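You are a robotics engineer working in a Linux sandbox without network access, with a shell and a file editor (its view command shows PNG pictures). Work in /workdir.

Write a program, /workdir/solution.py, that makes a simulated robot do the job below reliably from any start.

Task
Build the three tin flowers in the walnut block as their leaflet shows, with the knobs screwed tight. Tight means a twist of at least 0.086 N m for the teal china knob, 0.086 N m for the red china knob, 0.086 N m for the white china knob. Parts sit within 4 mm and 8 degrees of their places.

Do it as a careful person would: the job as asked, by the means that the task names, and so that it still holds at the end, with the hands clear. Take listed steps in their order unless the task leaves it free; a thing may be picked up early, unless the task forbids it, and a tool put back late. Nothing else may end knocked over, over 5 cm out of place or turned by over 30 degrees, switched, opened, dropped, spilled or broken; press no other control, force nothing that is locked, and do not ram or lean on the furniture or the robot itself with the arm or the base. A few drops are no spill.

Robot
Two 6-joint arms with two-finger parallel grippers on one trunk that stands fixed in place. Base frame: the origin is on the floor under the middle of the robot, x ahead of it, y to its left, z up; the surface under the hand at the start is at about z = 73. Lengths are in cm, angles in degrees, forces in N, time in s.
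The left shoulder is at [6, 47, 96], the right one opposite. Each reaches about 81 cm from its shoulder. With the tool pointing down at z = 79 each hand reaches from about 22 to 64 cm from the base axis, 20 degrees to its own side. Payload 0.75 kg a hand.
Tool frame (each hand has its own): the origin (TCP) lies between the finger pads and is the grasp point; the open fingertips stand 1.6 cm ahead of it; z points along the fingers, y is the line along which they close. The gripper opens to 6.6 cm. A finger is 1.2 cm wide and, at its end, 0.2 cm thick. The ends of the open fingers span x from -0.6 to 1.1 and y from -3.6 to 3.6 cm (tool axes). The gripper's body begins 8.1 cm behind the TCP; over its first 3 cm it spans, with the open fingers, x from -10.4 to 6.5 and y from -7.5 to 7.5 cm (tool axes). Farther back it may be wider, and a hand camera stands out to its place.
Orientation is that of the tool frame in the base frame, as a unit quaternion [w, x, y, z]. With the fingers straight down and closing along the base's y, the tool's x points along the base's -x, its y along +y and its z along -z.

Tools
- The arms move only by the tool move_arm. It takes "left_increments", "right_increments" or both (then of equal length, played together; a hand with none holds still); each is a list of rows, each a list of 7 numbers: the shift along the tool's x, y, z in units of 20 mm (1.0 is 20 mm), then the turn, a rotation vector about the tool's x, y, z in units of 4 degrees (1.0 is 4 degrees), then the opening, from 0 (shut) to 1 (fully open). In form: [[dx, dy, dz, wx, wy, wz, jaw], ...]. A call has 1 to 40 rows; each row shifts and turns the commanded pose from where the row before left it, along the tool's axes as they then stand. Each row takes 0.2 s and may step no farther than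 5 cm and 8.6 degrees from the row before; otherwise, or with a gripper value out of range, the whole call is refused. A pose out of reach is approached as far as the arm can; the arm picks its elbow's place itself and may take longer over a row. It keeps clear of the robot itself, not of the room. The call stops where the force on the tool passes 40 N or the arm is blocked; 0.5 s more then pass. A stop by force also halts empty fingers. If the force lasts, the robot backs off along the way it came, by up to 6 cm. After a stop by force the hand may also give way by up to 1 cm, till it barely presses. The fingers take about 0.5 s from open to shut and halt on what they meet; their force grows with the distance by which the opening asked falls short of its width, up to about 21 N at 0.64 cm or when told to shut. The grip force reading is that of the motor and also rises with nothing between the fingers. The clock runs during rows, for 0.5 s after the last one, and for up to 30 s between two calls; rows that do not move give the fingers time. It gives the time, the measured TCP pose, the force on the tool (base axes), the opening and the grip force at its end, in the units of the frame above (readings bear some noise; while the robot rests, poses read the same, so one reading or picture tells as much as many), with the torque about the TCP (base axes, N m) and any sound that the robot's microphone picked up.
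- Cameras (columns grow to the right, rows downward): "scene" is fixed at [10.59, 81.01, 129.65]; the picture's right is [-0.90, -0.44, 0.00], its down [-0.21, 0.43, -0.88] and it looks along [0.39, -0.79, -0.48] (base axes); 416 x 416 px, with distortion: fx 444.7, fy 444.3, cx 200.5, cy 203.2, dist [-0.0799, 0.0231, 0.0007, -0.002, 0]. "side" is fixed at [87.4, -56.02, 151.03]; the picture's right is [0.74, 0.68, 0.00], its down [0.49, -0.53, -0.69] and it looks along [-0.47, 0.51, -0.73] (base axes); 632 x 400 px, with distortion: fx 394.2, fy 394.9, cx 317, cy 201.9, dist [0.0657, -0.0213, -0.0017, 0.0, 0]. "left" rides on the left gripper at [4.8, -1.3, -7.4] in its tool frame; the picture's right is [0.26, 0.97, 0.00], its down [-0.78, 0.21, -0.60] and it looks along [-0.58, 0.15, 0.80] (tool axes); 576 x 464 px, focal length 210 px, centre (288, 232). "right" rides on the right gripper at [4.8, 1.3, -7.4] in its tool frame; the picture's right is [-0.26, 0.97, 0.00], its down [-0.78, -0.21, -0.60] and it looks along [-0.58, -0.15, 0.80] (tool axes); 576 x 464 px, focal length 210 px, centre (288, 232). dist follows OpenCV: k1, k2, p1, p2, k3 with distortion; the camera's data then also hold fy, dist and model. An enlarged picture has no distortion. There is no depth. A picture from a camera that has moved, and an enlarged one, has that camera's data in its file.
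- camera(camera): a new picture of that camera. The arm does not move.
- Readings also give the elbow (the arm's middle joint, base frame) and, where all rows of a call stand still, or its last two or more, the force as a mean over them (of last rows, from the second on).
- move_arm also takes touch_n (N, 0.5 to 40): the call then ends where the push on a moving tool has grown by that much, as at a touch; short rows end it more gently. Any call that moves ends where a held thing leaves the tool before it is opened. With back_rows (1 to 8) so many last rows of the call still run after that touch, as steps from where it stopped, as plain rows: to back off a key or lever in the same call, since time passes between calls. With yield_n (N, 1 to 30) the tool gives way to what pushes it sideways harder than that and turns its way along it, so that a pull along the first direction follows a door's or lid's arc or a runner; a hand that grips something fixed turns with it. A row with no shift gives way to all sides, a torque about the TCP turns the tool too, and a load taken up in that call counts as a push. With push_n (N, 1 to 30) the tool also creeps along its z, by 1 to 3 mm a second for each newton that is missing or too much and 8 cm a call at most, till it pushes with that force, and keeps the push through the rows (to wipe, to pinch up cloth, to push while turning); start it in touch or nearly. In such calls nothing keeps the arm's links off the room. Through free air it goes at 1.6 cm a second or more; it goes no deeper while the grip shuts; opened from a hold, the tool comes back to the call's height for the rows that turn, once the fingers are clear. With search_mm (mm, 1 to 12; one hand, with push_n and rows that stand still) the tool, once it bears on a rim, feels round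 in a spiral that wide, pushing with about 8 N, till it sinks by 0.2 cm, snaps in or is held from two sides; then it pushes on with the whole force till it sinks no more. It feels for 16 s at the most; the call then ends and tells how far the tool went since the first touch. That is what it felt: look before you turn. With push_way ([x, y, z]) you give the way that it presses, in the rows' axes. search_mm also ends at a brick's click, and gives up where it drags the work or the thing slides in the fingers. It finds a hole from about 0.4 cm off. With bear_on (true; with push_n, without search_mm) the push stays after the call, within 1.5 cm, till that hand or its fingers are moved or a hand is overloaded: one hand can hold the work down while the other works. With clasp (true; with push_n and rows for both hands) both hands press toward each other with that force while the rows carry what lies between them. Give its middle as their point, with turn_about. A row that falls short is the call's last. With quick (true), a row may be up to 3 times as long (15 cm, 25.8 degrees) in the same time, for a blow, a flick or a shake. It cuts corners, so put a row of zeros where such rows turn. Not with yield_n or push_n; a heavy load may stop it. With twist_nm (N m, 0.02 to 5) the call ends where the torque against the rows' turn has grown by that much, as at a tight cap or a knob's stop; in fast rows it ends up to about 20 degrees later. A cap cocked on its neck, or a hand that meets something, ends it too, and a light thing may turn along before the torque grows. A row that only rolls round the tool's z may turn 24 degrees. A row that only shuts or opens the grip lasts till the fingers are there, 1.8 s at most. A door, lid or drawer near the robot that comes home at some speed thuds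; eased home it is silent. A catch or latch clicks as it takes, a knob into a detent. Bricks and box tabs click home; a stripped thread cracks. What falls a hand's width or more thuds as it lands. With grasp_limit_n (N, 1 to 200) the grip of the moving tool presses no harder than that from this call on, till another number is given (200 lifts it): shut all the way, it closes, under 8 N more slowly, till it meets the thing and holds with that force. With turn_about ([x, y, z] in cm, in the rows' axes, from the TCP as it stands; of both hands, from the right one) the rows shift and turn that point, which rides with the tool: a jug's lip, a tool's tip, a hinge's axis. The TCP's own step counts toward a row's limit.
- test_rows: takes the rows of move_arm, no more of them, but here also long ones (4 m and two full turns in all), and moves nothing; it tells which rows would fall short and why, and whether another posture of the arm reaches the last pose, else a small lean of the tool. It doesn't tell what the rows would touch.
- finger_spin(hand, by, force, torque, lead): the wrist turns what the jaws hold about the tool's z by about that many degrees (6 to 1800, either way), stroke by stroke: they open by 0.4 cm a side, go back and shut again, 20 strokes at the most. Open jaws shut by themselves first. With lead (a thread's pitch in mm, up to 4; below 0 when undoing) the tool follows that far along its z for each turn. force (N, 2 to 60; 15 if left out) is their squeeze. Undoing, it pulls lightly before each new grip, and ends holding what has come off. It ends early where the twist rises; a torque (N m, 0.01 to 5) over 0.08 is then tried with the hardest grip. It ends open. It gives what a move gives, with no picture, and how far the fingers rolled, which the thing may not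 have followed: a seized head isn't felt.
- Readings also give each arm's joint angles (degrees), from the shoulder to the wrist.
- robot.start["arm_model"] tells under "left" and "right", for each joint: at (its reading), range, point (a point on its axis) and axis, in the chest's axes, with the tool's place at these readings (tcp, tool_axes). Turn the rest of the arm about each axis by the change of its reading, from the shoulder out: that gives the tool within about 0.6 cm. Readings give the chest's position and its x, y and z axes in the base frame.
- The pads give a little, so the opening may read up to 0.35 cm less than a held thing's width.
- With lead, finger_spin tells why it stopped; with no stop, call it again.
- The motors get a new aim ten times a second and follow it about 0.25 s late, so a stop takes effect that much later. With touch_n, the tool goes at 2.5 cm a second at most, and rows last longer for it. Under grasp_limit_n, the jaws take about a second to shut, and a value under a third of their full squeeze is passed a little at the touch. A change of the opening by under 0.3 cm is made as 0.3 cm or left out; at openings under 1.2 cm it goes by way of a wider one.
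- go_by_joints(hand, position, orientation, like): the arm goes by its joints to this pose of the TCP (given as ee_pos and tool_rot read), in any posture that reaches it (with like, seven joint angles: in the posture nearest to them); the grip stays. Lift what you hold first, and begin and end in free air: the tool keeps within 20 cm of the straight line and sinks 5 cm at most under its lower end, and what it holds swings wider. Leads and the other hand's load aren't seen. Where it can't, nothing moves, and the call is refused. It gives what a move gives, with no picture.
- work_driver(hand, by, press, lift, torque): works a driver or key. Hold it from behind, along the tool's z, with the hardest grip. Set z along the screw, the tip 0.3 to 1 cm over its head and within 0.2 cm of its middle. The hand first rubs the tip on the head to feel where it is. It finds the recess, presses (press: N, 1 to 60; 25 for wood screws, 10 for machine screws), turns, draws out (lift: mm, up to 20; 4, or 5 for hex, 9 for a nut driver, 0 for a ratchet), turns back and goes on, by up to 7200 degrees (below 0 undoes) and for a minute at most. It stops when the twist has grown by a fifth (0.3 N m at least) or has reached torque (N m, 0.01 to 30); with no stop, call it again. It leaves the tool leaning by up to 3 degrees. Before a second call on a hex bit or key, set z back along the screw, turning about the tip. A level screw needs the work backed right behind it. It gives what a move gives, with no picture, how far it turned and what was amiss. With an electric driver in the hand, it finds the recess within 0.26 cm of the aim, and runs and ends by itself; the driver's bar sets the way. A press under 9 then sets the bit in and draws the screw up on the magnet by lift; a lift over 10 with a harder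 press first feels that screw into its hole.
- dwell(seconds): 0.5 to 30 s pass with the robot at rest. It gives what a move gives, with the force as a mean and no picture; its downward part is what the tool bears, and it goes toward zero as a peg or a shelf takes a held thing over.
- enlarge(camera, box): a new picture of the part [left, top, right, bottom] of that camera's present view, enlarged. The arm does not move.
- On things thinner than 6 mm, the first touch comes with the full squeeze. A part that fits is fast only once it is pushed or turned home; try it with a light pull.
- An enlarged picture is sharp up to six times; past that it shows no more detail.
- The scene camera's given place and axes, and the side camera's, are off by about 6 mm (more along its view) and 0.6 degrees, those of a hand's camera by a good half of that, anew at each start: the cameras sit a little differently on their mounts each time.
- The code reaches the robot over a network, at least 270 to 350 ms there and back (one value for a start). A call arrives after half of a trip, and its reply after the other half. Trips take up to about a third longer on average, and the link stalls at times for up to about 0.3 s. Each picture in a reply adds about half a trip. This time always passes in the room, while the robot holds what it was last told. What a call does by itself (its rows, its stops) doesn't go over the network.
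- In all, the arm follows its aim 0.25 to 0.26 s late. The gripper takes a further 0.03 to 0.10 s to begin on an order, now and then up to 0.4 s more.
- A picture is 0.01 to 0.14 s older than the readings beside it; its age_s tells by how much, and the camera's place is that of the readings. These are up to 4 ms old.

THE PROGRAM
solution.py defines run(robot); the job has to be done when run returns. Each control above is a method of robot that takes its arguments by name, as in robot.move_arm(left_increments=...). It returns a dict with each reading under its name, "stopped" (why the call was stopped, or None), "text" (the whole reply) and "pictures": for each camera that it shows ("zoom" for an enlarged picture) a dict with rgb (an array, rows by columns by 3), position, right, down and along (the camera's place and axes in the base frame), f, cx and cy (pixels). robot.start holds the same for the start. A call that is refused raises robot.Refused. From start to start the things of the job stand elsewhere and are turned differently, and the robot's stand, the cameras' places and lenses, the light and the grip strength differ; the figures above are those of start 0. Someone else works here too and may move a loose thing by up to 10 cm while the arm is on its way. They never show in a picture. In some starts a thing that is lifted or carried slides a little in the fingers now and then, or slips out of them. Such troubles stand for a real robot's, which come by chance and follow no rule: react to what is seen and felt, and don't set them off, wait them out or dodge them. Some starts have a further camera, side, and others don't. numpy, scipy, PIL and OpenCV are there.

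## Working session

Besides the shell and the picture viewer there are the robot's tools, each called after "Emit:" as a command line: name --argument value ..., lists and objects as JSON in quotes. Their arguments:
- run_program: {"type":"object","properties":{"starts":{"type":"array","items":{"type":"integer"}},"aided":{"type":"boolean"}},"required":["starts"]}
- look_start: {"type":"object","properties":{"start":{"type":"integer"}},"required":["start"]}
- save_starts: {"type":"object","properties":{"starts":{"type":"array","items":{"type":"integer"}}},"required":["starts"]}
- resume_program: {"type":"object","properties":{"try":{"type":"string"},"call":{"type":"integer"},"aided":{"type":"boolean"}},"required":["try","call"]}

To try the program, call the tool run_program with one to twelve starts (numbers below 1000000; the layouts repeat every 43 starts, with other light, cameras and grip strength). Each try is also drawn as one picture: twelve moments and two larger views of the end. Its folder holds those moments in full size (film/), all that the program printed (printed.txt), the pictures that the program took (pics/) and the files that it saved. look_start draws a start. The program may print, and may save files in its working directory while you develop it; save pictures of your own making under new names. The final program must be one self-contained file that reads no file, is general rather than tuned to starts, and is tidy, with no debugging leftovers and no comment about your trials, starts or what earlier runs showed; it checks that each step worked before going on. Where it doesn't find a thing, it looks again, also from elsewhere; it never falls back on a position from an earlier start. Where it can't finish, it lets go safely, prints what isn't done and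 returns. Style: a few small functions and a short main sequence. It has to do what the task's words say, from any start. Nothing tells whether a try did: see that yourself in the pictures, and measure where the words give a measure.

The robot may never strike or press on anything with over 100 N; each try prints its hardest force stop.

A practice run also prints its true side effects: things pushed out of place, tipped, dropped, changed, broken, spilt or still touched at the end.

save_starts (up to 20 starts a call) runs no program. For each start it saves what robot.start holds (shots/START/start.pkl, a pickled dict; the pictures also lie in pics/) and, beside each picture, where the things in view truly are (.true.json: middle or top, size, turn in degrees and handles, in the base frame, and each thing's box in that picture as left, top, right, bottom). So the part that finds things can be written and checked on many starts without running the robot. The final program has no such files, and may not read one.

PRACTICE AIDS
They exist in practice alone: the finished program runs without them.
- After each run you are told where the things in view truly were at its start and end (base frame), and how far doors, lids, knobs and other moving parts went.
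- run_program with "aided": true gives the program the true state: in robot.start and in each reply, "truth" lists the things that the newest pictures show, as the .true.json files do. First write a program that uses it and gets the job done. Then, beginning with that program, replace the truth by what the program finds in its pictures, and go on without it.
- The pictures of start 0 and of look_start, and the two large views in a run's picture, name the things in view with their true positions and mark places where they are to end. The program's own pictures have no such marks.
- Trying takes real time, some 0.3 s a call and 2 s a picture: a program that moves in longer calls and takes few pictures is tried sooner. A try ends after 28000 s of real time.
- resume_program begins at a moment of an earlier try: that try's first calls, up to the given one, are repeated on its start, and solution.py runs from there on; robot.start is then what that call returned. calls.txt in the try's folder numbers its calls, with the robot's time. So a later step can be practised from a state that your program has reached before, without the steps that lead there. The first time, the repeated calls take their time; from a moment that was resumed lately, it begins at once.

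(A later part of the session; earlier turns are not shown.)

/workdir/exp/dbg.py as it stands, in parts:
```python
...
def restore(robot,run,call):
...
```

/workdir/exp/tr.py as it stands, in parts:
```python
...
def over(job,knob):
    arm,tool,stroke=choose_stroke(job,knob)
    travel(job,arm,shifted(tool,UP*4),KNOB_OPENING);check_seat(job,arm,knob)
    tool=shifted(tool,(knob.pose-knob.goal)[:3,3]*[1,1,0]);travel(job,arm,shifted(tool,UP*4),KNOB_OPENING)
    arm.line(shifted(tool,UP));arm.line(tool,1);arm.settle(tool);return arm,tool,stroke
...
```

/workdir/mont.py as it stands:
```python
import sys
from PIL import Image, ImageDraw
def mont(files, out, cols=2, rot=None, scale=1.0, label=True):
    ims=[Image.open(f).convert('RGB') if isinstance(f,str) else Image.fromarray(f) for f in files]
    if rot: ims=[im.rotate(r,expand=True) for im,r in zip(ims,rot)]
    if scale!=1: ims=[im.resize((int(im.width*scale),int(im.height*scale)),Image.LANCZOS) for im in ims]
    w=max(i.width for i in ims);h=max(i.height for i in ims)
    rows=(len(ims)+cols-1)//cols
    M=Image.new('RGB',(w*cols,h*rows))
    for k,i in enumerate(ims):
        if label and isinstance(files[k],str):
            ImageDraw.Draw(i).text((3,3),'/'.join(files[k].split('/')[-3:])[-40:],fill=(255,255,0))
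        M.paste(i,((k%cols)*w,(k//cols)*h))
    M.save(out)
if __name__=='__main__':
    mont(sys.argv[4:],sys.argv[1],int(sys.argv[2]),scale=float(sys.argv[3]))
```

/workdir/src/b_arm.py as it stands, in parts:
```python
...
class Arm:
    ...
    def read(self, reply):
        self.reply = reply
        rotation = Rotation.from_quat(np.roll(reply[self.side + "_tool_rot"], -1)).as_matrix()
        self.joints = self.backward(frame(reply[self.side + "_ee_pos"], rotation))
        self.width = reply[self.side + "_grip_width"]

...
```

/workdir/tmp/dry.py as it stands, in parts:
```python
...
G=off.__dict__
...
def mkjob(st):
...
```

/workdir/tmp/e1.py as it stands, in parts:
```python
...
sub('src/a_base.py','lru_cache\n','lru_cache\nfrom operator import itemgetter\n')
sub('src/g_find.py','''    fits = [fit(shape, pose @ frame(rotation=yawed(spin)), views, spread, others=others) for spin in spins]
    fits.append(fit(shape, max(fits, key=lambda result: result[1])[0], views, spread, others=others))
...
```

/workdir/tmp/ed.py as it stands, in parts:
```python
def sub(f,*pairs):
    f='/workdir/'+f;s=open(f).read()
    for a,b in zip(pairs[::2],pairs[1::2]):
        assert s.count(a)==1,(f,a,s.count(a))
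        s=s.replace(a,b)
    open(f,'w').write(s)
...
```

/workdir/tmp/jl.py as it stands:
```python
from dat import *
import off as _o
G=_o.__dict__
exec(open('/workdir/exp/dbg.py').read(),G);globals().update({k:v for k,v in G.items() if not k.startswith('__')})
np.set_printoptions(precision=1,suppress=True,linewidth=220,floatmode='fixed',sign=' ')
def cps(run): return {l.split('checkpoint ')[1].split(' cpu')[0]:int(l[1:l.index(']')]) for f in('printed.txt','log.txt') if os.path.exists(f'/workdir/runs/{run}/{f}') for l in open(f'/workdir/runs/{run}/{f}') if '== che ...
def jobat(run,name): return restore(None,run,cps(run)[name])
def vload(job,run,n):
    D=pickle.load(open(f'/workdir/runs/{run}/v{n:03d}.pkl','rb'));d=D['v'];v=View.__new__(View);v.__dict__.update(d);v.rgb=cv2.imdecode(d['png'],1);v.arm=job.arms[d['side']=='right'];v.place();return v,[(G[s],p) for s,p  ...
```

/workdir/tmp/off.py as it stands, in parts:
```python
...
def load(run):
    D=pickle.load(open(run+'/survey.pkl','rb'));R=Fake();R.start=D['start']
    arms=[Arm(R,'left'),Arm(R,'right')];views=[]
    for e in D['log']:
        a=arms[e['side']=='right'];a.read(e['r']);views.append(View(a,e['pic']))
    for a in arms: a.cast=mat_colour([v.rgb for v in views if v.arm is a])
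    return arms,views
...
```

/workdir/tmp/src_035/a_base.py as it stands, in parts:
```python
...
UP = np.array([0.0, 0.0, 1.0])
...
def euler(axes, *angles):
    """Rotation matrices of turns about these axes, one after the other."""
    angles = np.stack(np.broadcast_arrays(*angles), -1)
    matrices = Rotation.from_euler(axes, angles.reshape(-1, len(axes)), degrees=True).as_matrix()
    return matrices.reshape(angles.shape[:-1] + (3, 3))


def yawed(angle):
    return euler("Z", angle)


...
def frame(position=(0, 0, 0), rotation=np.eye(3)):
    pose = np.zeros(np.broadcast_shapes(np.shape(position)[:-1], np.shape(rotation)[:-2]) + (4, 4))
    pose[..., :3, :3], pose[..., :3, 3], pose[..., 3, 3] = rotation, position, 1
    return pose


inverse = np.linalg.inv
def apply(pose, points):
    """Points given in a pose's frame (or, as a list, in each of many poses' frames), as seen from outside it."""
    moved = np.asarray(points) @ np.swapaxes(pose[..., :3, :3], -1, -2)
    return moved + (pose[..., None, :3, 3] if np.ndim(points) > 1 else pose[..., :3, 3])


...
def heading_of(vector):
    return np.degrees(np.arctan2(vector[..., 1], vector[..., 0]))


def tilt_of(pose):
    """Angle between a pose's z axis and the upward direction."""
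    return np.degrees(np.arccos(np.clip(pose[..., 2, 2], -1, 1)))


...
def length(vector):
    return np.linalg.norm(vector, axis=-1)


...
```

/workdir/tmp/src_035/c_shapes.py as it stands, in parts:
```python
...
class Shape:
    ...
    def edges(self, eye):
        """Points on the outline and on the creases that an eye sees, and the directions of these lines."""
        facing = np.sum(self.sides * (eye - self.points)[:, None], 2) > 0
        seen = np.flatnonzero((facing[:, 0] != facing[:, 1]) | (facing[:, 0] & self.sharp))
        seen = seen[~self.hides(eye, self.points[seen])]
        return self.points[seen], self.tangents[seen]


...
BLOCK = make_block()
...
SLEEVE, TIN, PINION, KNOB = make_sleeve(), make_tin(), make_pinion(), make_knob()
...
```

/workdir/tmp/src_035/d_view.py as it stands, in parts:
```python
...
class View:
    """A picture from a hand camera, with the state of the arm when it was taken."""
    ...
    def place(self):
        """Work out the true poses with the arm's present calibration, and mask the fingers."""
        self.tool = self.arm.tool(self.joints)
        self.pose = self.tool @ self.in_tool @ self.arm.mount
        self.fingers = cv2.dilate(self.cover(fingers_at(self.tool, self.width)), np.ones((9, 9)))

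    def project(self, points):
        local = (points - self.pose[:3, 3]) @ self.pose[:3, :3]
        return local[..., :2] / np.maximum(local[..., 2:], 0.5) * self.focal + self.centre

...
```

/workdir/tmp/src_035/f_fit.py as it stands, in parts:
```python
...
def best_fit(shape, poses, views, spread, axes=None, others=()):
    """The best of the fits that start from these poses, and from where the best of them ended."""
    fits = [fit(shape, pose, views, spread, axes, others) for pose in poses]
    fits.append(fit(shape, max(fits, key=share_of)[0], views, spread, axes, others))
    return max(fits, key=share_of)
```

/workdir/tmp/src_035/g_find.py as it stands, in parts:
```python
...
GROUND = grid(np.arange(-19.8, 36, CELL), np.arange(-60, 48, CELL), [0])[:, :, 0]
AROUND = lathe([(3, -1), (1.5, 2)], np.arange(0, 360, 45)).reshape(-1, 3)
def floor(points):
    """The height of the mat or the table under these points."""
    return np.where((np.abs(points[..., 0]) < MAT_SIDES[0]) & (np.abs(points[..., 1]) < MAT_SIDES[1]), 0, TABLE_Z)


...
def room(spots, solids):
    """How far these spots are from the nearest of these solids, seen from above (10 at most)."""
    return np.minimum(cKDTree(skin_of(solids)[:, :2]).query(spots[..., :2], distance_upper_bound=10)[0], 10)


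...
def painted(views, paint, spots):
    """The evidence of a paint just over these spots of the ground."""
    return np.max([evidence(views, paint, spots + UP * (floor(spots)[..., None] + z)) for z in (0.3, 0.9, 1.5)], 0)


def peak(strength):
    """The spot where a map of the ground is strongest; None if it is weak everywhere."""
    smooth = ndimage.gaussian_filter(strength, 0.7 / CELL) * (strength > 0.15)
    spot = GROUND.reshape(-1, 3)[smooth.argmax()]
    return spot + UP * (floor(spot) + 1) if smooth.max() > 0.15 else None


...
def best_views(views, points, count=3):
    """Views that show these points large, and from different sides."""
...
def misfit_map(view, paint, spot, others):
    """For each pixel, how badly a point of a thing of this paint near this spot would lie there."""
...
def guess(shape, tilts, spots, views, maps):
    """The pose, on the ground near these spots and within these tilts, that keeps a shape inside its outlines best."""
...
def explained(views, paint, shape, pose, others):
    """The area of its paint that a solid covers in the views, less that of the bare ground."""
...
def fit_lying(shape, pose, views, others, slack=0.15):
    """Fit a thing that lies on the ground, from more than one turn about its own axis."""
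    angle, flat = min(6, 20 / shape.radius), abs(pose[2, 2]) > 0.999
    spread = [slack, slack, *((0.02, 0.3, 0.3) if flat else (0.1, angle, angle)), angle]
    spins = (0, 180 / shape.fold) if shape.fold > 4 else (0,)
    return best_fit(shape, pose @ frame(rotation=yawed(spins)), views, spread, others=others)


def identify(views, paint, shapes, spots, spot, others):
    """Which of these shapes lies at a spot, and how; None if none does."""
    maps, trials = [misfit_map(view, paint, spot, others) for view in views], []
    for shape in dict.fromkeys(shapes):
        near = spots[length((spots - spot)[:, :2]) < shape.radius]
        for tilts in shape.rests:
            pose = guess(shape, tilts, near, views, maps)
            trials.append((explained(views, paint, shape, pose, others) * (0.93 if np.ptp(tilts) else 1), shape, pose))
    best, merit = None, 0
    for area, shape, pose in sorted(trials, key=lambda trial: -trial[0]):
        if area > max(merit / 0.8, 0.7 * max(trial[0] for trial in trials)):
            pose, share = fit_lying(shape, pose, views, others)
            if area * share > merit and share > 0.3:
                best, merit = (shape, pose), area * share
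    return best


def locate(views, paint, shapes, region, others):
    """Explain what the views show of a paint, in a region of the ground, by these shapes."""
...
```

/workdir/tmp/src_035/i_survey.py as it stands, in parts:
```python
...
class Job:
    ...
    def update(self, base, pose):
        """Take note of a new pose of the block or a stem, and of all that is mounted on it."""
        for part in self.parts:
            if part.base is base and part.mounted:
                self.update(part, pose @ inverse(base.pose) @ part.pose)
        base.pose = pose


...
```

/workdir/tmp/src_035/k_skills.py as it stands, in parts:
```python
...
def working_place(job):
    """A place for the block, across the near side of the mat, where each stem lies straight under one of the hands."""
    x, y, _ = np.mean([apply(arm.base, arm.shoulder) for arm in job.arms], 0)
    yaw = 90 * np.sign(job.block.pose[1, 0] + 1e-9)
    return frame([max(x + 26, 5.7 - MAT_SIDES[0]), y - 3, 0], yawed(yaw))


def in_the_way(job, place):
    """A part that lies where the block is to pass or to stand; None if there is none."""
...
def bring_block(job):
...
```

View /workdir/tmp/m.png

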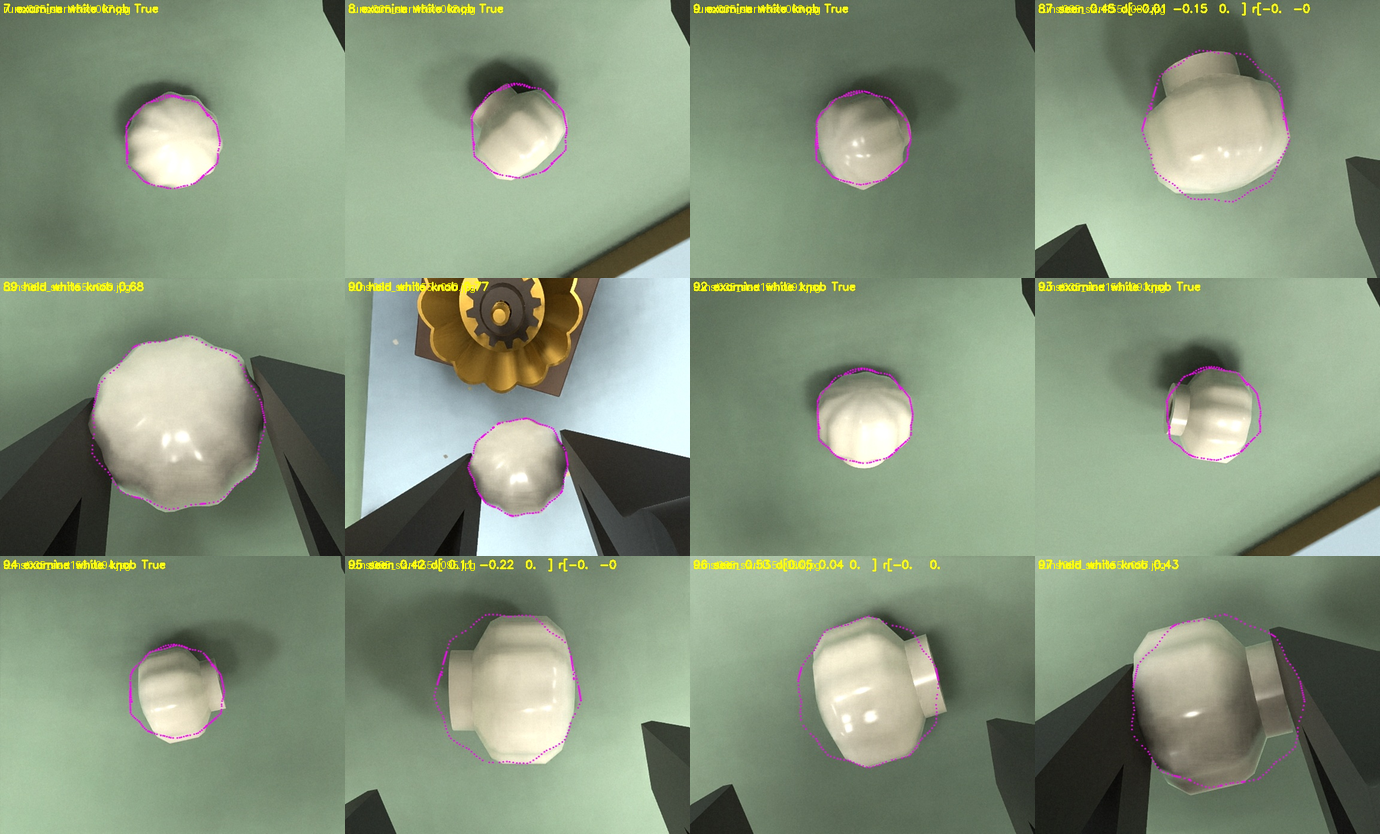

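```bash
cd /workdir/tmp; cat dat.py off.py | head -60; cat > kn1.py <<'E'
from jl import *
import time
np.set_printoptions(precision=2)
run='035_start155'
def ident(views,paint,shape,spots,spot,others,tag):
    maps=[misfit_map(v,paint,spot,others) for v in views]
    near=spots[length((spots-spot)[:,:2])<shape.radius]
    ims=[]
    for tilts in shape.rests:
        pose=guess(shape,tilts,near,views,maps)
        a=explained(views,paint,shape,pose,others)
        p2,sh=fit_lying(shape,pose,views,others)
        print(tag,tilts,f'area {a:.2f} share {sh:.2f} tilt {tilt_of(pose):.0f}>{tilt_of(p2):.0f} az {heading_of(p2[:3,2]):.0f} area2 {explained(views,paint,shape,p2,others):.2f}',p2[:3,3])
        for v in views:
            im=v.rgb.copy()
            for P,c in((pose,(0,255,255)),(p2,(255,0,255))):
                for x,y in v.project(apply(P,shape.edges(apply(inverse(P),v.pose[:3,3]))[0])): cv2.circle(im,(int(x*16),int(y*16)),14,c,-1,cv2.LINE_AA,4)
            c=v.project(spot).astype(int);ims.append(cv2.resize(cv2.getRectSubPix(im,(260,260),tuple(map(float,c))),(230,230)))
    return np.vstack([np.hstack(ims[i:i+len(views)]) for i in range(0,len(ims),len(views))])
out=[]
for cp,ns in((318,(7,8,9)),(1082,(92,93,94))):
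    job=restore(None,run,cp);part=[p for p in job.parts if p.name=='white knob'][0]
    views=[vload(job,run,n)[0] for n in ns]
    region=length((GROUND-apply(part.pose,KNOB.middle))[...,:2])<KNOB.radius+3
    st=painted(views,'white',GROUND).clip(0)*region
    spots,spot=GROUND[st>.15],peak(st);print(len(spots),spot,part.pose[:3,3],heading_of(part.pose[:3,2]),tilt_of(part.pose))
    out.append(ident(best_views(views,spot+AROUND),'white',KNOB,spots,spot,[],cp))
cv2.imwrite('m.png',np.hstack(out)[...,::-1])
E
export OMP_NUM_THREADS=1; python3 kn1.py
```

```text
from off import *
SH={'walnut block':BLOCK,'middle stem':MIDDLE_STEM,'tall stem':TALL_STEM,'short stem':SHORT_STEM,'leaf sleeve':SLEEVE,'short green spindle':SHORT_SPINDLE,'long green spindle':LONG_SPINDLE,'copper tart tin':TIN,'silver tart tin':TIN,'brass tart tin':TIN,'dark pinion':PINION,'teal china knob':KNOB}
NM={v:k for k,v in dict(block=BLOCK,sleeve=SLEEVE,shortsp=SHORT_SPINDLE,longsp=LONG_SPINDLE,tin=TIN,pinion=PINION,knob=KNOB,stem1=SHORT_STEM,stem2=MIDDLE_STEM,stem3=TALL_STEM).items()}
def mtruth(s):
    T=json.load(open(f'/workdir/shots/{s%43}/pics/000_scene.true.json'))['things'];t=[t for t in T if t['name']=='tall stem'][0]
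    G=frame([12,24.5,0])@inverse(frame([*t['centre'][:2],MAT_LEVEL],yawed(t['yaw']+90)))
    for t in T: t['c']=apply(G,t['centre']);t['y']=t['yaw']+heading_of(G[:3,0])
    return T
def data(run):
    D=pickle.load(open(f'/workdir/runs/{run}/data.pkl','rb'));arms=[]
    for d in D['arms']: a=Arm.__new__(Arm);a.__dict__.update(d);arms.append(a)
    def mk(d):
        v=View.__new__(View);v.__dict__.update(d);v.rgb=cv2.imdecode(d['png'],1);v.arm=arms[d['side']=='right'];del v.png;v.place();return v
    return arms,[mk(d) for d in D['wide']],[mk(d) for d in D['close']],D,mtruth(int(run.split('start')[1]))
def draw(v,items,text='',gain=1.2):
    im=np.clip(v.rgb*float(gain),0,255).astype('u1')
    for shape,pose,col in items:
        p=v.project(apply(pose,shape.edges(apply(inverse(pose),v.pose[:3,3]))[0]))
        for x,y in p: cv2.circle(im,(int(round(x*16)),int(round(y*16))),16,col,-1,cv2.LINE_AA,4)
    cv2.putText(im,text,(5,20),0,.7,(255,255,0),2);return im
import sys,glob,pickle,json,time; sys.path.insert(0,'/workdir')
from mont import mont
for f in sorted(glob.glob('/workdir/src/[a-y]_*.py')): exec(compile(open(f).read(),f,'exec'))
np.set_printoptions(precision=2,suppress=True,linewidth=220,floatmode='fixed',sign=' ')
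class Fake: pass
def load(run):
    D=pickle.load(open(run+'/survey.pkl','rb'));R=Fake();R.start=D['start']
    arms=[Arm(R,'left'),Arm(R,'right')];views=[]
    for e in D['log']:
        a=arms[e['side']=='right'];a.read(e['r']);views.append(View(a,e['pic']))
    for a in arms: a.cast=mat_colour([v.rgb for v in views if v.arm is a])
    return arms,views
def truth(run):
    s=int(run.split('start')[1])%43
    return json.load(open(f'/workdir/shots/{s}/pics/000_scene.true.json'))['things']
def outline(im,mask,col=(255,0,0)):
    cs,_=cv2.findContours(mask.astype('u1'),cv2.RETR_LIST,cv2.CHAIN_APPROX_NONE);cv2.drawContours(im,cs,-1,col,1);return im
37 [ -5.00 -44.40  -0.20] [ -4.79 -45.61  -0.21] 107.13593282298447 74.10747937596594
318 (0, 0) area 2.47 share 0.47 tilt 0>0 az 81 area2 2.47 [ -5.09 -44.56  -1.20]
318 (8, 55) area 2.44 share 0.40 tilt 55>57 az -85 area2 2.39 [ -5.15 -43.65  -0.49]
318 (65, 115) area 2.48 share 0.43 tilt 65>66 az -45 area2 2.51 [ -5.71 -43.86  -0.52]
318 (180, 180) area 2.26 share 0.37 tilt 180>180 az -179 area2 2.25 [ -4.92 -44.59   1.00]
39 [ -3.00 -44.00  -0.20] [ -2.36 -45.00   0.12] 121.60760279103764 90.70488843438389
1082 (0, 0) area 2.50 share 0.47 tilt 0>0 az -127 area2 2.47 [ -2.99 -43.93  -1.20]
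1082 (8, 55) area 2.47 share 0.40 tilt 55>51 az 1 area2 2.44 [ -3.63 -43.99  -0.65]
1082 (65, 115) area 2.60 share 0.40 tilt 75>82 az -20 area2 2.61 [ -4.07 -43.57  -0.06]
1082 (180, 180) area 2.27 share 0.32 tilt 180>180 az -118 area2 2.31 [ -2.87 -44.14   1.01]
```

View /workdir/tmp/m.png

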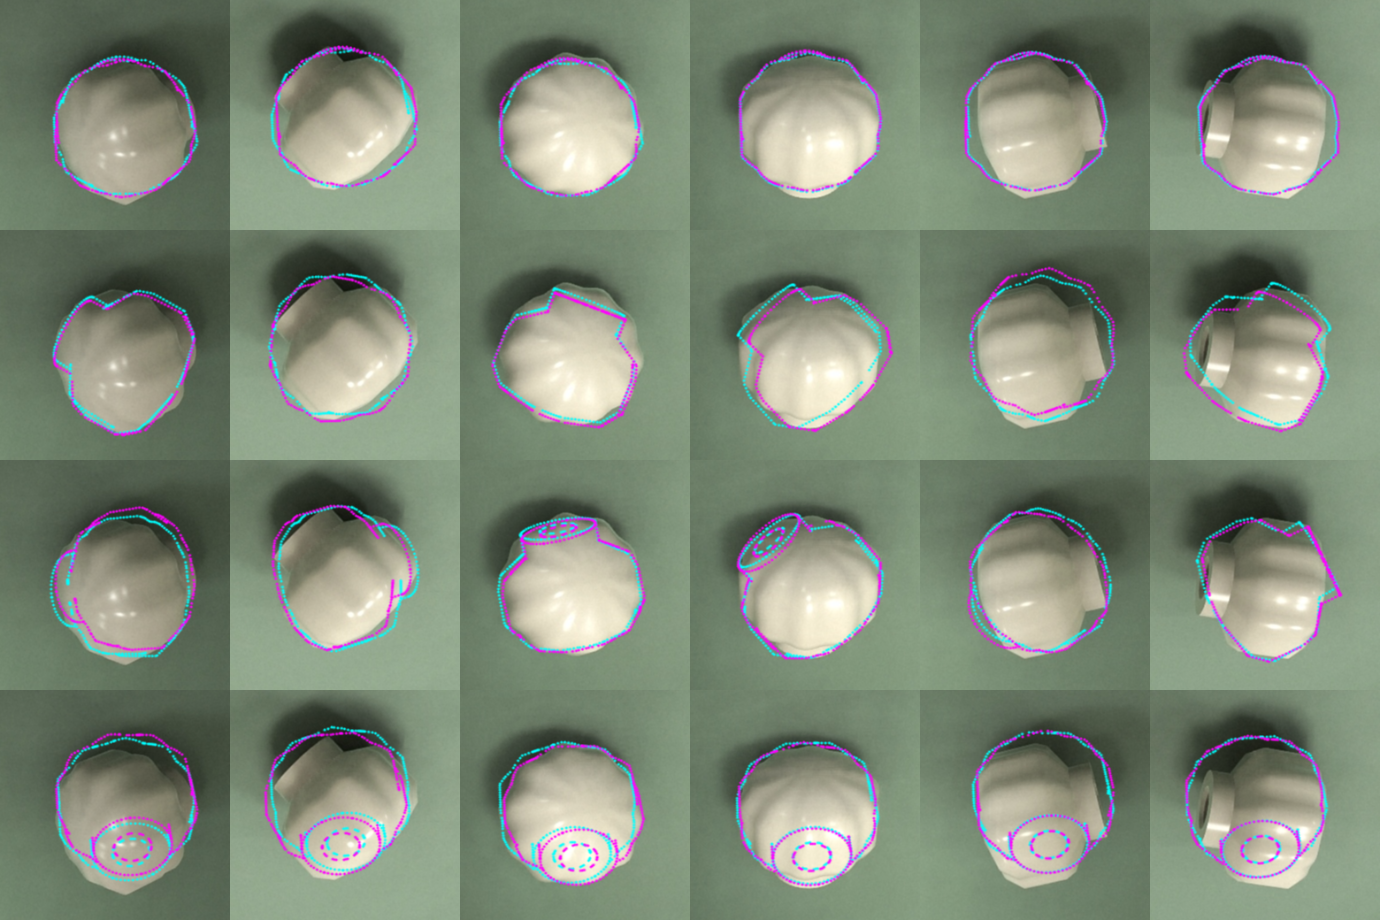

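```bash
cd /workdir/tmp; python3 - <<'E'
import json
for s in range(28):
    T=json.load(open(f'/workdir/shots/{s}/pics/000_scene.true.json'))['things']
    print(s,[(t['name'][:12],t['tilt']) for t in T if t['tilt']>3],end='; ')
E
cat > kn2.py <<'E'
from jl import *
import time
np.set_printoptions(precision=2)
run='035_start155'
def sviews(job,run,cp):
    out=[]
    for d in pickle.load(open(f'/workdir/runs/{run}/survey{cp:04d}.pkl','rb')):
        v=View.__new__(View);v.__dict__.update(d);v.rgb=cv2.imdecode(d['png'],1);v.arm=job.arms[d['side']=='right'];v.place();out.append(v)
    return out
ims=[]
for cp,ns in((318,(7,8,9)),(1082,(92,93,94)),(138,0),(318,0),(946,0),(1082,0),(1207,0),(1342,0)):
    job=restore(None,run,cp);part=[p for p in job.parts if p.name=='white knob'][0]
    views=[vload(job,run,n)[0] for n in ns] if ns else sviews(job,run,cp)
    region=length((GROUND-apply(part.pose,KNOB.middle))[...,:2])<KNOB.radius+3
    spot=peak(painted(views,'white',GROUND).clip(0)*region)
    pose=locate(views,'white',[KNOB],region,[])[0][1];vs=best_views(views,spot+AROUND)
    print(cp,ns,'now',f'{tilt_of(pose):.0f}',f'{fit_lying(KNOB,pose,vs,[])[1]:.2f}')
    for tilts,step,sp in(([90],30,10),([55,90],30,10),([75],30,12),([75],20,12),([90],15,6)):
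        t=time.process_time();m=apply(pose,KNOB.middle)*[1,1,0]+UP*(floor(spot)+1.27)
        starts=(frame(m,euler('ZY',np.arange(0,360,step),np.array(tilts)[:,None]))@frame(-KNOB.middle)).reshape(-1,4,4)
        p,sh=best_fit(KNOB,starts,vs,[.15,.15,.1,sp,sp,sp]);p,sh=fit_lying(KNOB,p,vs,[])
        print('   ',tilts,step,sp,f'share {sh:.2f} tilt {tilt_of(p):.0f} az {heading_of(p[:3,2]):.0f}',apply(p,KNOB.middle),f'{time.process_time()-t:.1f}s')
E
export OMP_NUM_THREADS=1; python3 kn2.py
```

```text
0 [('short green ', 90), ('long green s', 90), ('brass tart t', 37)]; 1 [('brass tart t', 37)]; 2 []; 3 []; 4 [('dark pinion', 40)]; 5 [('short green ', 90)]; 6 [('dark pinion', 31), ('silver tart ', 29)]; 7 [('leaf sleeve', 90)]; 8 [('dark pinion', 44), ('teal china k', 90)]; 9 [('short green ', 90)]; 10 []; 11 []; 12 [('leaf sleeve', 90)]; 13 []; 14 [('dark pinion', 33), ('silver tart ', 33)]; 15 [('leaf sleeve', 4), ('leaf sleeve', 4)]; 16 []; 17 [('silver tart ', 31)]; 18 [('copper tart ', 24)]; 19 []; 20 [('leaf sleeve', 15), ('dark pinion', 46)]; 21 [('copper tart ', 34)]; 22 [('leaf sleeve', 90)]; 23 [('brass tart t', 35)]; 24 [('copper tart ', 38)]; 25 []; 26 []; 27 []; 318 (7, 8, 9) now 0 0.47
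    [90] 30 10 share 0.50 tilt 77 az 124 [ -5.10 -44.46   0.20] 2.3s
    [55, 90] 30 10 share 0.77 tilt 55 az 101 [ -5.08 -44.61   0.02] 3.7s
    [75] 30 12 share 0.77 tilt 55 az 101 [ -5.08 -44.61   0.02] 2.2s
    [75] 20 12 share 0.77 tilt 55 az 101 [ -5.08 -44.61   0.02] 2.9s
    [90] 15 6 share 0.50 tilt 78 az 123 [ -5.09 -44.47   0.19] 4.1s
1082 (92, 93, 94) now 0 0.47
    [90] 30 10 share 0.85 tilt 90 az 121 [ -2.92 -44.05   0.10] 2.4s
    [55, 90] 30 10 share 0.85 tilt 90 az 121 [ -2.92 -44.05   0.10] 4.1s
    [75] 30 12 share 0.85 tilt 90 az 121 [ -2.92 -44.05   0.10] 2.3s
    [75] 20 12 share 0.85 tilt 90 az 121 [ -2.92 -44.05   0.10] 3.1s
    [90] 15 6 share 0.85 tilt 90 az 121 [ -2.92 -44.05   0.10] 3.8s
138 0 now 0 0.49
    [90] 30 10 share 0.59 tilt 69 az 108 [ -5.06 -44.69   0.01] 2.0s
    [55, 90] 30 10 share 0.72 tilt 55 az 99 [ -5.10 -44.62   0.03] 3.4s
    [75] 30 12 share 0.72 tilt 55 az 99 [ -5.10 -44.62   0.03] 1.9s
    [75] 20 12 share 0.72 tilt 55 az 99 [ -5.10 -44.62   0.03] 2.6s
    [90] 15 6 share 0.50 tilt 74 az 84 [ -5.14 -44.52   0.19] 3.7s
318 0 now 75 0.72
    [90] 30 10 share 0.50 tilt 82 az 87 [ -5.14 -44.66   0.07] 1.8s
    [55, 90] 30 10 share 0.74 tilt 55 az 100 [ -5.10 -44.61   0.03] 3.0s
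    [75] 30 12 share 0.74 tilt 55 az 100 [ -5.10 -44.61   0.03] 1.8s
    [75] 20 12 share 0.74 tilt 55 az 100 [ -5.10 -44.61   0.03] 2.7s
    [90] 15 6 share 0.51 tilt 77 az 80 [ -5.16 -44.73  -0.01] 3.5s
946 0 now 0 0.51
    [90] 30 10 share 0.74 tilt 53 az 100 [ -5.09 -44.64  -0.02] 1.9s
    [55, 90] 30 10 share 0.74 tilt 53 az 100 [ -5.09 -44.64  -0.02] 3.4s
    [75] 30 12 share 0.74 tilt 53 az 100 [ -5.09 -44.64  -0.02] 2.0s
    [75] 20 12 share 0.74 tilt 53 az 100 [ -5.09 -44.64  -0.02] 2.6s
    [90] 15 6 share 0.47 tilt 84 az 84 [ -5.14 -44.56   0.14] 3.1s
1082 0 now 90 0.69
    [90] 30 10 share 0.69 tilt 90 az 122 [ -2.93 -44.06   0.10] 2.1s
    [55, 90] 30 10 share 0.69 tilt 90 az 122 [ -2.93 -44.06   0.10] 3.4s
    [75] 30 12 share 0.69 tilt 90 az 122 [ -2.94 -44.06   0.10] 2.0s
    [75] 20 12 share 0.69 tilt 90 az 122 [ -2.94 -44.06   0.10] 2.8s
    [90] 15 6 share 0.69 tilt 90 az 122 [ -2.93 -44.06   0.11] 3.5s
1207 0 now 0 0.49
    [90] 30 10 share 0.70 tilt 92 az 122 [ -2.94 -44.07   0.11] 2.0s
    [55, 90] 30 10 share 0.70 tilt 92 az 122 [ -2.94 -44.07   0.11] 3.4s
    [75] 30 12 share 0.58 tilt 76 az 115 [ -3.00 -44.06   0.00] 1.9s
    [75] 20 12 share 0.58 tilt 76 az 115 [ -3.00 -44.06   0.00] 2.7s
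    [90] 15 6 share 0.70 tilt 92 az 122 [ -2.94 -44.07   0.11] 3.6s
1342 0 now 89 0.71
    [90] 30 10 share 0.71 tilt 89 az -179 [ -2.98 -44.41   0.07] 2.0s
    [55, 90] 30 10 share 0.71 tilt 89 az -179 [ -2.98 -44.41   0.07] 3.1s
    [75] 30 12 share 0.71 tilt 89 az -179 [ -2.98 -44.41   0.08] 1.7s
    [75] 20 12 share 0.71 tilt 89 az -179 [ -2.98 -44.41   0.08] 2.4s
    [90] 15 6 share 0.71 tilt 89 az -179 [ -2.98 -44.41   0.07] 3.5s
```

```bash
cd /workdir/tmp; cat > kn3.py <<'E'
from jl import *
import time,glob
np.set_printoptions(precision=2)
def sviews(job,run,cp):
    out=[]
    for d in pickle.load(open(f'/workdir/runs/{run}/survey{cp:04d}.pkl','rb')):
        v=View.__new__(View);v.__dict__.update(d);v.rgb=cv2.imdecode(d['png'],1);v.arm=job.arms[d['side']=='right'];v.place();out.append(v)
    return out
for run in sys.argv[1:]:
    f=sorted(glob.glob(f'/workdir/runs/{run}/survey*.pkl'))[0];cp=int(f[-8:-4])
    job=restore(None,run,cp);views=sviews(job,run,cp);print(run,end=' ')
    for part in job.parts[-3:]:
        if part.pose is None: print('missing',end=' | ');continue
        spot=apply(part.pose,KNOB.middle);vs=best_views(views,spot+AROUND);oth=job.near(spot,part)
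        sh0=fit_lying(KNOB,part.pose,vs,oth)[1]
        m=spot*[1,1,0]+UP*(floor(spot)+1.27)
        starts=(frame(m,euler('ZY',np.arange(0,360,30),np.array([55,90])[:,None]))@frame(-KNOB.middle)).reshape(-1,4,4)
        p,sh=best_fit(KNOB,starts,vs,[.15,.15,.1,10,10,10],others=oth)
        print(f'{part.paint} t{tilt_of(part.pose):.0f} {sh0:.2f} > t{tilt_of(p):.0f} {sh:.2f}',end=' | ')
    print(flush=True)
E
export OMP_NUM_THREADS=1; R=$(ls ../runs | grep -E '^03[0-5]' | while read r; do ls ../runs/$r/survey*.pkl >/dev/null 2>&1 && echo $r; done); echo $R | wc -w; A=$(echo $R | tr ' ' '\n' | awk 'NR%2'); B=$(echo $R | tr ' ' '\n' | awk 'NR%2==0'); (python3 kn3.py $A > o1.txt 2>&1 &  python3 kn3.py $B > o2.txt 2>&1; wait); cat o1.txt o2.txt
```

```text
34
030_start43 white t0 0.75 > t42 0.59 | teal t0 0.69 > t45 0.56 | red t0 0.74 > t26 0.64 | 
030_start47 white t0 0.62 > t42 0.57 | teal t0 0.70 > t44 0.57 | red t0 0.73 > t40 0.58 | 
030_start50 white t0 0.76 > t45 0.55 | teal t0 0.73 > t38 0.63 | red t0 0.70 > t45 0.52 | 
030_start60 white t0 0.77 > t40 0.65 | teal t0 0.71 > t39 0.59 | red t0 0.71 > t48 0.61 | 
030_start63 white t0 0.75 > t40 0.56 | teal t0 0.73 > t41 0.58 | red t0 0.74 > t33 0.62 | 
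030_start66 white t0 0.74 > t38 0.55 | teal t0 0.74 > t42 0.57 | red t0 0.62 > t47 0.59 | 
034_start105 white t0 0.67 > t41 0.56 | teal t0 0.80 > t43 0.59 | red t0 0.74 > t55 0.58 | 
034_start109 white t0 0.79 > t35 0.58 | teal t0 0.78 > t47 0.64 | red t0 0.68 > t41 0.61 | 
034_start87 white t0 0.76 > t37 0.58 | teal t0 0.74 > t34 0.56 | red t0 0.67 > t40 0.59 | 
034_start89 white t0 0.80 > t44 0.61 | teal t0 0.62 > t43 0.55 | red t0 0.61 > t44 0.56 | 
034_start93 white t0 0.76 > t33 0.58 | teal t0 0.71 > t37 0.63 | red t0 0.66 > t40 0.61 | 
035_start100 white t0 0.77 > t42 0.57 | teal t0 0.69 > t43 0.54 | red t0 0.75 > t44 0.63 | 
035_start107 white t0 0.59 > t46 0.58 | teal t0 0.75 > t48 0.62 | red t0 0.76 > t30 0.62 | 
035_start110 white t0 0.69 > t57 0.52 | teal t0 0.73 > t50 0.56 | red t0 0.71 > t57 0.56 | 
035_start86 white t0 0.81 > t50 0.58 | teal t0 0.78 > t46 0.58 | red t0 0.74 > t31 0.60 | 
035_start92 white t0 0.67 > t53 0.55 | teal t0 0.68 > t40 0.60 | red t0 0.69 > t60 0.56 | 
035_start95 white t0 0.76 > t32 0.56 | teal t0 0.77 > t45 0.63 | red t0 0.71 > t45 0.56 | 
030_start44 white t0 0.78 > t46 0.55 | teal t0 0.67 > t42 0.55 | red t0 0.71 > t48 0.58 | 
030_start48 white t0 0.65 > t42 0.59 | teal t0 0.76 > t50 0.59 | red t0 0.65 > t47 0.56 | 
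030_start53 white t0 0.78 > t41 0.59 | teal t0 0.77 > t61 0.63 | red t0 0.74 > t47 0.55 | 
030_start62 white t0 0.72 > t46 0.56 | teal t0 0.75 > t34 0.59 | red t0 0.72 > t51 0.56 | 
030_start65 white t0 0.77 > t41 0.62 | teal t0 0.76 > t39 0.65 | red t0 0.75 > t35 0.61 | 
030_start69 white t0 0.51 > t55 0.76 | teal t0 0.73 > t34 0.63 | red t0 0.71 > t34 0.58 | 
034_start106 white t0 0.79 > t37 0.57 | teal t0 0.72 > t48 0.57 | red t0 0.71 > t39 0.61 | 
034_start112 white t0 0.51 > t54 0.70 | teal t0 0.78 > t35 0.64 | red t0 0.69 > t36 0.59 | 
034_start88 white t0 0.76 > t37 0.62 | teal t0 0.75 > t43 0.57 | red t0 0.72 > t43 0.57 | 
034_start91 white t0 0.69 > t44 0.60 | teal t0 0.74 > t48 0.61 | red t0 0.59 > t46 0.51 | 
034_start96 white t0 0.85 > t38 0.61 | teal t0 0.73 > t48 0.61 | red t0 0.74 > t30 0.58 | 
035_start104 white t0 0.80 > t56 0.58 | teal t0 0.74 > t49 0.58 | red t0 0.66 > t53 0.58 | 
035_start108 white t0 0.77 > t39 0.63 | teal t0 0.74 > t46 0.61 | red t0 0.71 > t33 0.60 | 
035_start155 white t0 0.49 > t55 0.73 | teal t0 0.81 > t34 0.65 | red t0 0.69 > t29 0.63 | 
035_start90 white t0 0.62 > t42 0.53 | teal t0 0.72 > t43 0.60 | red t0 0.73 > t36 0.57 | 
035_start94 white t0 0.72 > t41 0.52 | teal t91 0.66 > t91 0.66 | red t0 0.66 > t42 0.59 | 
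035_start98 white t0 0.85 > t42 0.60 | teal t0 0.70 > t39 0.58 | red t0 0.75 > t47 0.55 | 
```

```bash
cd /workdir/tmp; python3 - <<'E'
from ed import *
sub('src/g_find.py','''def identify(views''','''def fit_rolled_knob(pose, views, others):
    """A knob's outline is nearly a ball's, so try its edges at each way in which it can have rolled over."""
    middle = apply(pose, KNOB.middle) * [1, 1, 0]
    starts = frame(middle + UP * (floor(middle) + 1.27), euler("ZY", np.arange(0, 360, 30), [[55], [90]])) @ frame(-KNOB.middle)
    return best_fit(KNOB, starts.reshape(-1, 4, 4), views, [0.15, 0.15, 0.1, 10, 10, 10], others=others)


def identify(views''','''                best, merit = (shape, pose), area * share
    return best
''','''                best, merit, best_share = (shape, pose), area * share, share
    if best and best[0] is KNOB and best_share < 0.75:
        pose, share = fit_rolled_knob(best[1], views, others)
        best = (KNOB, pose) if share > best_share + 0.05 * (tilt_of(best[1]) < 5) else best
    return best
''','best, merit = None, 0','best, merit, best_share = None, 0, 0')
E
cat > dry2.py <<'E'
import sys
args=sys.argv[1:];sys.argv=sys.argv[:1]
exec(open('dry.py').read())
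LOG=[]
def quiet(*a,**k):
    if a[0]=='drag': LOG.append(f'{a[1][0]}{a[2]+1}/{a[3]}')
    if a[0]=='set down': LOG.append('mv')
G['note']=quiet
for st in args:
  for seed in range(8):
    job=mkjob(st);rng=np.random.default_rng(seed+100*int(st));t=time.process_time();LOG.clear()
    while 1:
        r,a=10*rng.random()**.3,rng.random()*6.28
        P=frame([3.5+r*np.cos(a),r*np.sin(a),0],yawed(rng.uniform(0,360)));c=apply(P,BLOCK.skin)
        if room(c,job.fixtures).min()>.5 and abs(c[:,0]).max()<20: break
    for p in job.parts:
        if p.pose is not None and room(apply(p.pose,p.shape.corners),[(BLOCK,P)]).min()<.5: p.pose=None
    job.block.pose=P
    try: bring_block(job);r='ok'
    except Trouble as e: r=f'TROUBLE {e} at {job.block.pose[:2,3]} {heading_of(job.block.pose[:3,0]):.0f} way {getattr(in_the_way(job,working_place(job)),"name",None)}'
    print(st,seed,P[:2,3],f'{heading_of(P[:3,0]):.0f}',working_place(job)[:2,3],*LOG,r,f'{time.process_time()-t:.0f}s',flush=True)
E
export OMP_NUM_THREADS=1; (timeout 550 python3 dry2.py 0 1 4 6 7 > o1.txt 2>&1 & timeout 550 python3 dry2.py 8 9 12 15 20 > o2.txt 2>&1; wait); cat o1.txt o2.txt | grep -v '!'
```

```text
0 0 [ 4.62 -2.70] -31 [-10.75  -3.01] mv mv r10/10 r9/9 ok 6s
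0 1 [-0.22  9.11] 152 [-10.75  -3.01] mv mv l11/11 ok 6s
0 2 [-0.46 -2.87] -98 [-10.75  -3.01] mv l6/6 ok 3s
0 3 [ 3.90  4.77] -72 [-10.75  -3.01] mv mv l9/9 ok 4s
0 4 [-6.30 -0.68] -9 [-10.75  -3.01] mv mv l13/14 ok 5s
0 5 [ 6.81 -8.76] -174 [-10.75  -3.01] mv mv r15/15 r14/14 ok 6s
0 6 [-1.08  6.92] 133 [-10.75  -3.01] mv mv l8/8 ok 6s
0 7 [10.42 -5.25] -81 [-10.75  -3.01] mv mv r11/11 r10/10 ok 5s
1 0 [-4.29 -5.39] 104 [-10.75  -3.39] mv r4/4 l3/3 ok 2s
1 1 [-2.73  7.60] -77 [-10.75  -3.39] mv l7/7 ok 2s
1 2 [-1.46 -2.96] -63 [-10.75  -3.39] mv r5/5 l4/4 ok 2s
1 3 [-0.15 -5.85] -108 [-10.75  -3.39] mv mv l6/6 ok 6s
1 4 [ 0.11 -8.86] 78 [-10.75  -3.39] mv r7/7 r5/5 ok 2s
1 5 [-2.98  4.95] 74 [-10.75  -3.39] mv l6/6 ok 2s
1 6 [ 0.74 -3.16] 25 [-10.75  -3.39] mv r11/11 r10/10 ok 2s
1 7 [-5.19  1.24] -179 [-10.75  -3.39] mv r15/15 r14/14 ok 2s
4 0 [-1.21 -3.97] -8 [-7.17 -2.94] mv mv mv l14/14 l13/13 ok 8s
4 1 [-3.20  5.95] 21 [-7.17 -2.94] mv r12/12 r11/11 ok 2s
4 2 [ 8.05 -4.94] 87 [-7.17 -2.94] mv mv mv mv r8/8 r7/7 ok 9s
4 3 [ 8.99 -2.30] 100 [-7.17 -2.94] mv mv mv mv r9/9 r7/7 ok 9s
4 4 [-3.18  2.07] 110 [-7.17 -2.94] mv mv mv l4/4 l3/3 ok 8s
4 5 [-4.12 -5.88] 175 [-7.17 -2.94] mv mv mv l14/15 l13/14 ok 7s
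4 6 [11.54 -0.68] -99 [-7.17 -2.94] mv mv mv mv l10/10 l9/9 ok 10s
4 7 [ 3.28  5.77] -7 [-7.17 -2.94] mv mv mv mv r14/14 r13/13 ok 11s
6 0 [ 9.79  0.21] -66 [-6.82 -2.89] mv mv r9/9 r8/8 ok 6s
6 1 [10.42 -4.98] 112 [-6.82 -2.89] mv mv r9/9 r8/8 ok 6s
6 2 [ 8.63 -4.41] -64 [-6.82 -2.89] mv mv r8/8 r7/7 ok 6s
6 3 [-0.99  4.20] 65 [-6.82 -2.89] mv l5/5 ok 4s
6 4 [ 8.49 -4.29] 110 [-6.82 -2.89] mv mv mv r8/8 r7/7 ok 10s
6 5 [ 5.89 -4.57] -143 [-6.82 -2.89] mv mv r9/9 r8/8 ok 6s
6 6 [ 2.40 -9.20] 10 [-6.82 -2.89] mv mv r14/14 r13/13 ok 7s
6 7 [-2.06 -6.78] -4 [-6.82 -2.89] mv l15/15 l14/14 ok 3s
7 0 [ 3.26  6.65] -26 [-10.75   7.01] mv mv r11/11 r10/10 ok 5s
7 1 [12.85 -2.81] -75 [-10.75   7.01] mv mv mv r13/13 r12/12 ok 6s
7 2 [ 5.41  4.96] -151 [-10.75   7.01] mv mv r11/11 r10/10 ok 4s
7 3 [ 4.82 -7.82] -180 [-10.75   7.01] mv mv mv r15/15 r14/14 ok 8s
7 4 [ 8.55 -5.54] -114 [-10.75   7.01] mv mv mv r12/12 r11/11 ok 7s
7 5 [-0.36 -4.17] -32 [-10.75   7.01] mv mv TROUBLE no arm gets there without touching something at [-0.36 -4.17] -32 way None 5s
7 6 [ 0.77  1.39] -175 [-10.75   7.01] mv mv r15/15 r14/14 ok 5s
7 7 [-3.84 -4.70] 174 [-10.75   7.01] mv l8/14 l7/13 r6/6 ok 3s
8 0 [-3.07 -5.03] 170 [-10.75   6.80] mv r4/14 r3/13 TROUBLE no arm gets there without touching something at [-5.26 -1.65] 147 way None 3s
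8 1 [ 2.05  4.49] 90 [-10.75   6.80] mv mv mv r7/7 r6/6 ok 8s
8 2 [-4.92  5.39] 35 [-10.75   6.80] mv l10/10 l9/9 ok 3s
8 3 [-4.83 -0.39] 141 [-10.75   6.80] TROUBLE no arm gets there without touching something at [-4.83 -0.39] 141 way None 0s
8 4 [ 0.13 -8.89] -10 [-10.75   6.80] mv mv r4/14 r3/13 TROUBLE no arm gets there without touching something at [-2.98 -4.41] -33 way None 6s
8 5 [ 5.76  1.67] 67 [-10.75   6.80] mv mv r9/9 r8/8 ok 5s
8 6 [ 6.88  7.15] -164 [-10.75   6.80] mv mv mv l13/13 mv r12/12 r11/11 ok 11s
8 7 [-5.77 -1.05] -5 [-10.75   6.80] mv l6/15 TROUBLE no arm gets there without touching something at [-7.76  2.09] -39 way None 3s
9 0 [ 5.50  0.57] -33 [-10.75  -3.21] mv mv mv mv mv r10/10 r9/9 ok 15s
9 1 [-4.69 -4.89] 62 [-10.75  -3.21] mv mv l5/5 l4/4 ok 6s
9 2 [ 8.71 -3.33] -73 [-10.75  -3.21] mv mv mv mv mv r10/10 r9/9 ok 17s
9 3 [ 1.48 -5.00] -150 [-10.75  -3.21] mv mv mv mv l10/10 l9/9 ok 14s
9 4 [-1.35 -4.90] 175 [-10.75  -3.21] mv mv mv r15/15 r14/14 ok 8s
9 5 [ 3.38 -9.88] 90 [-10.75  -3.21] mv mv mv mv r8/8 r7/7 ok 14s
9 6 [ 12.56   1.29] 93 [-10.75  -3.21] mv mv mv mv mv l12/12 l11/11 ok 17s
9 7 [ 6.66 -6.37] 124 [-10.75  -3.21] mv mv mv mv mv r9/9 r8/8 ok 18s
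12 0 [ 0.79  5.37] 130 [-6.57  1.78] mv mv mv l7/7 l6/6 ok 10s
12 1 [-4.07 -1.17] -149 [-6.57  1.78] mv mv r10/10 ok 7s
12 2 [ 1.28  3.30] 22 [-6.57  1.78] mv mv r12/12 ok 5s
12 3 [ 0.03 -2.56] -176 [-6.57  1.78] mv mv r15/15 ok 7s
12 4 [10.31 -3.76] 96 [-6.57  1.78] mv mv mv mv r9/9 r8/8 ok 14s
12 5 [ 5.72 -5.06] 110 [-6.57  1.78] mv mv mv r8/8 ok 8s
12 6 [ 7.92 -3.96] -132 [-6.57  1.78] mv mv mv r8/8 ok 10s
12 7 [-2.13  1.95] -76 [-6.57  1.78] mv mv mv l3/3 l2/2 ok 10s
15 0 [ 7.15  2.18] 163 [-10.75   2.16] mv mv mv mv r13/13 r12/12 ok 15s
15 1 [ 8.00 -8.83] -176 [-10.75   2.16] mv mv mv r15/15 r14/14 ok 13s
15 2 [-4.86 -2.67] -48 [-10.75   2.16] mv mv r8/8 r7/7 ok 10s
15 3 [-2.56 -7.65] 81 [-10.75   2.16] mv mv r7/7 r6/6 ok 9s
15 4 [-5.01 -0.19] 169 [-10.75   2.16] mv mv mv r14/14 r13/13 ok 13s
15 5 [-5.97 -2.68] -88 [-10.75   2.16] mv mv r4/4 r3/3 ok 9s
15 6 [ 7.76 -2.02] -150 [-10.75   2.16] mv mv mv TROUBLE no arm gets there without touching something at [ 7.76 -2.02] -150 way None 11s
15 7 [-3.38  6.54] -121 [-10.75   2.16] mv mv l6/6 ok 8s
20 0 [-1.21 -7.04] 10 [-10.75   1.82] mv mv mv r14/14 ok 9s
20 1 [ 5.72  7.40] 171 [-10.75   1.82] mv r14/14 ok 3s
20 2 [ 1.48 -5.30] 55 [-10.75   1.82] mv mv r8/8 ok 6s
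20 3 [ 8.57 -4.72] -126 [-10.75   1.82] mv mv r11/11 ok 6s
20 4 [ 1.28  8.46] -30 [-10.75   1.82] mv r10/10 ok 3s
20 5 [-5.51  0.93] -70 [-10.75   1.82] l4/4 ok 0s
20 6 [-5.45 -3.46] 109 [-10.75   1.82] mv mv r4/4 ok 5s
20 7 [-5.65  1.04] 78 [-10.75   1.82] mv l3/3 l2/2 ok 3s
```

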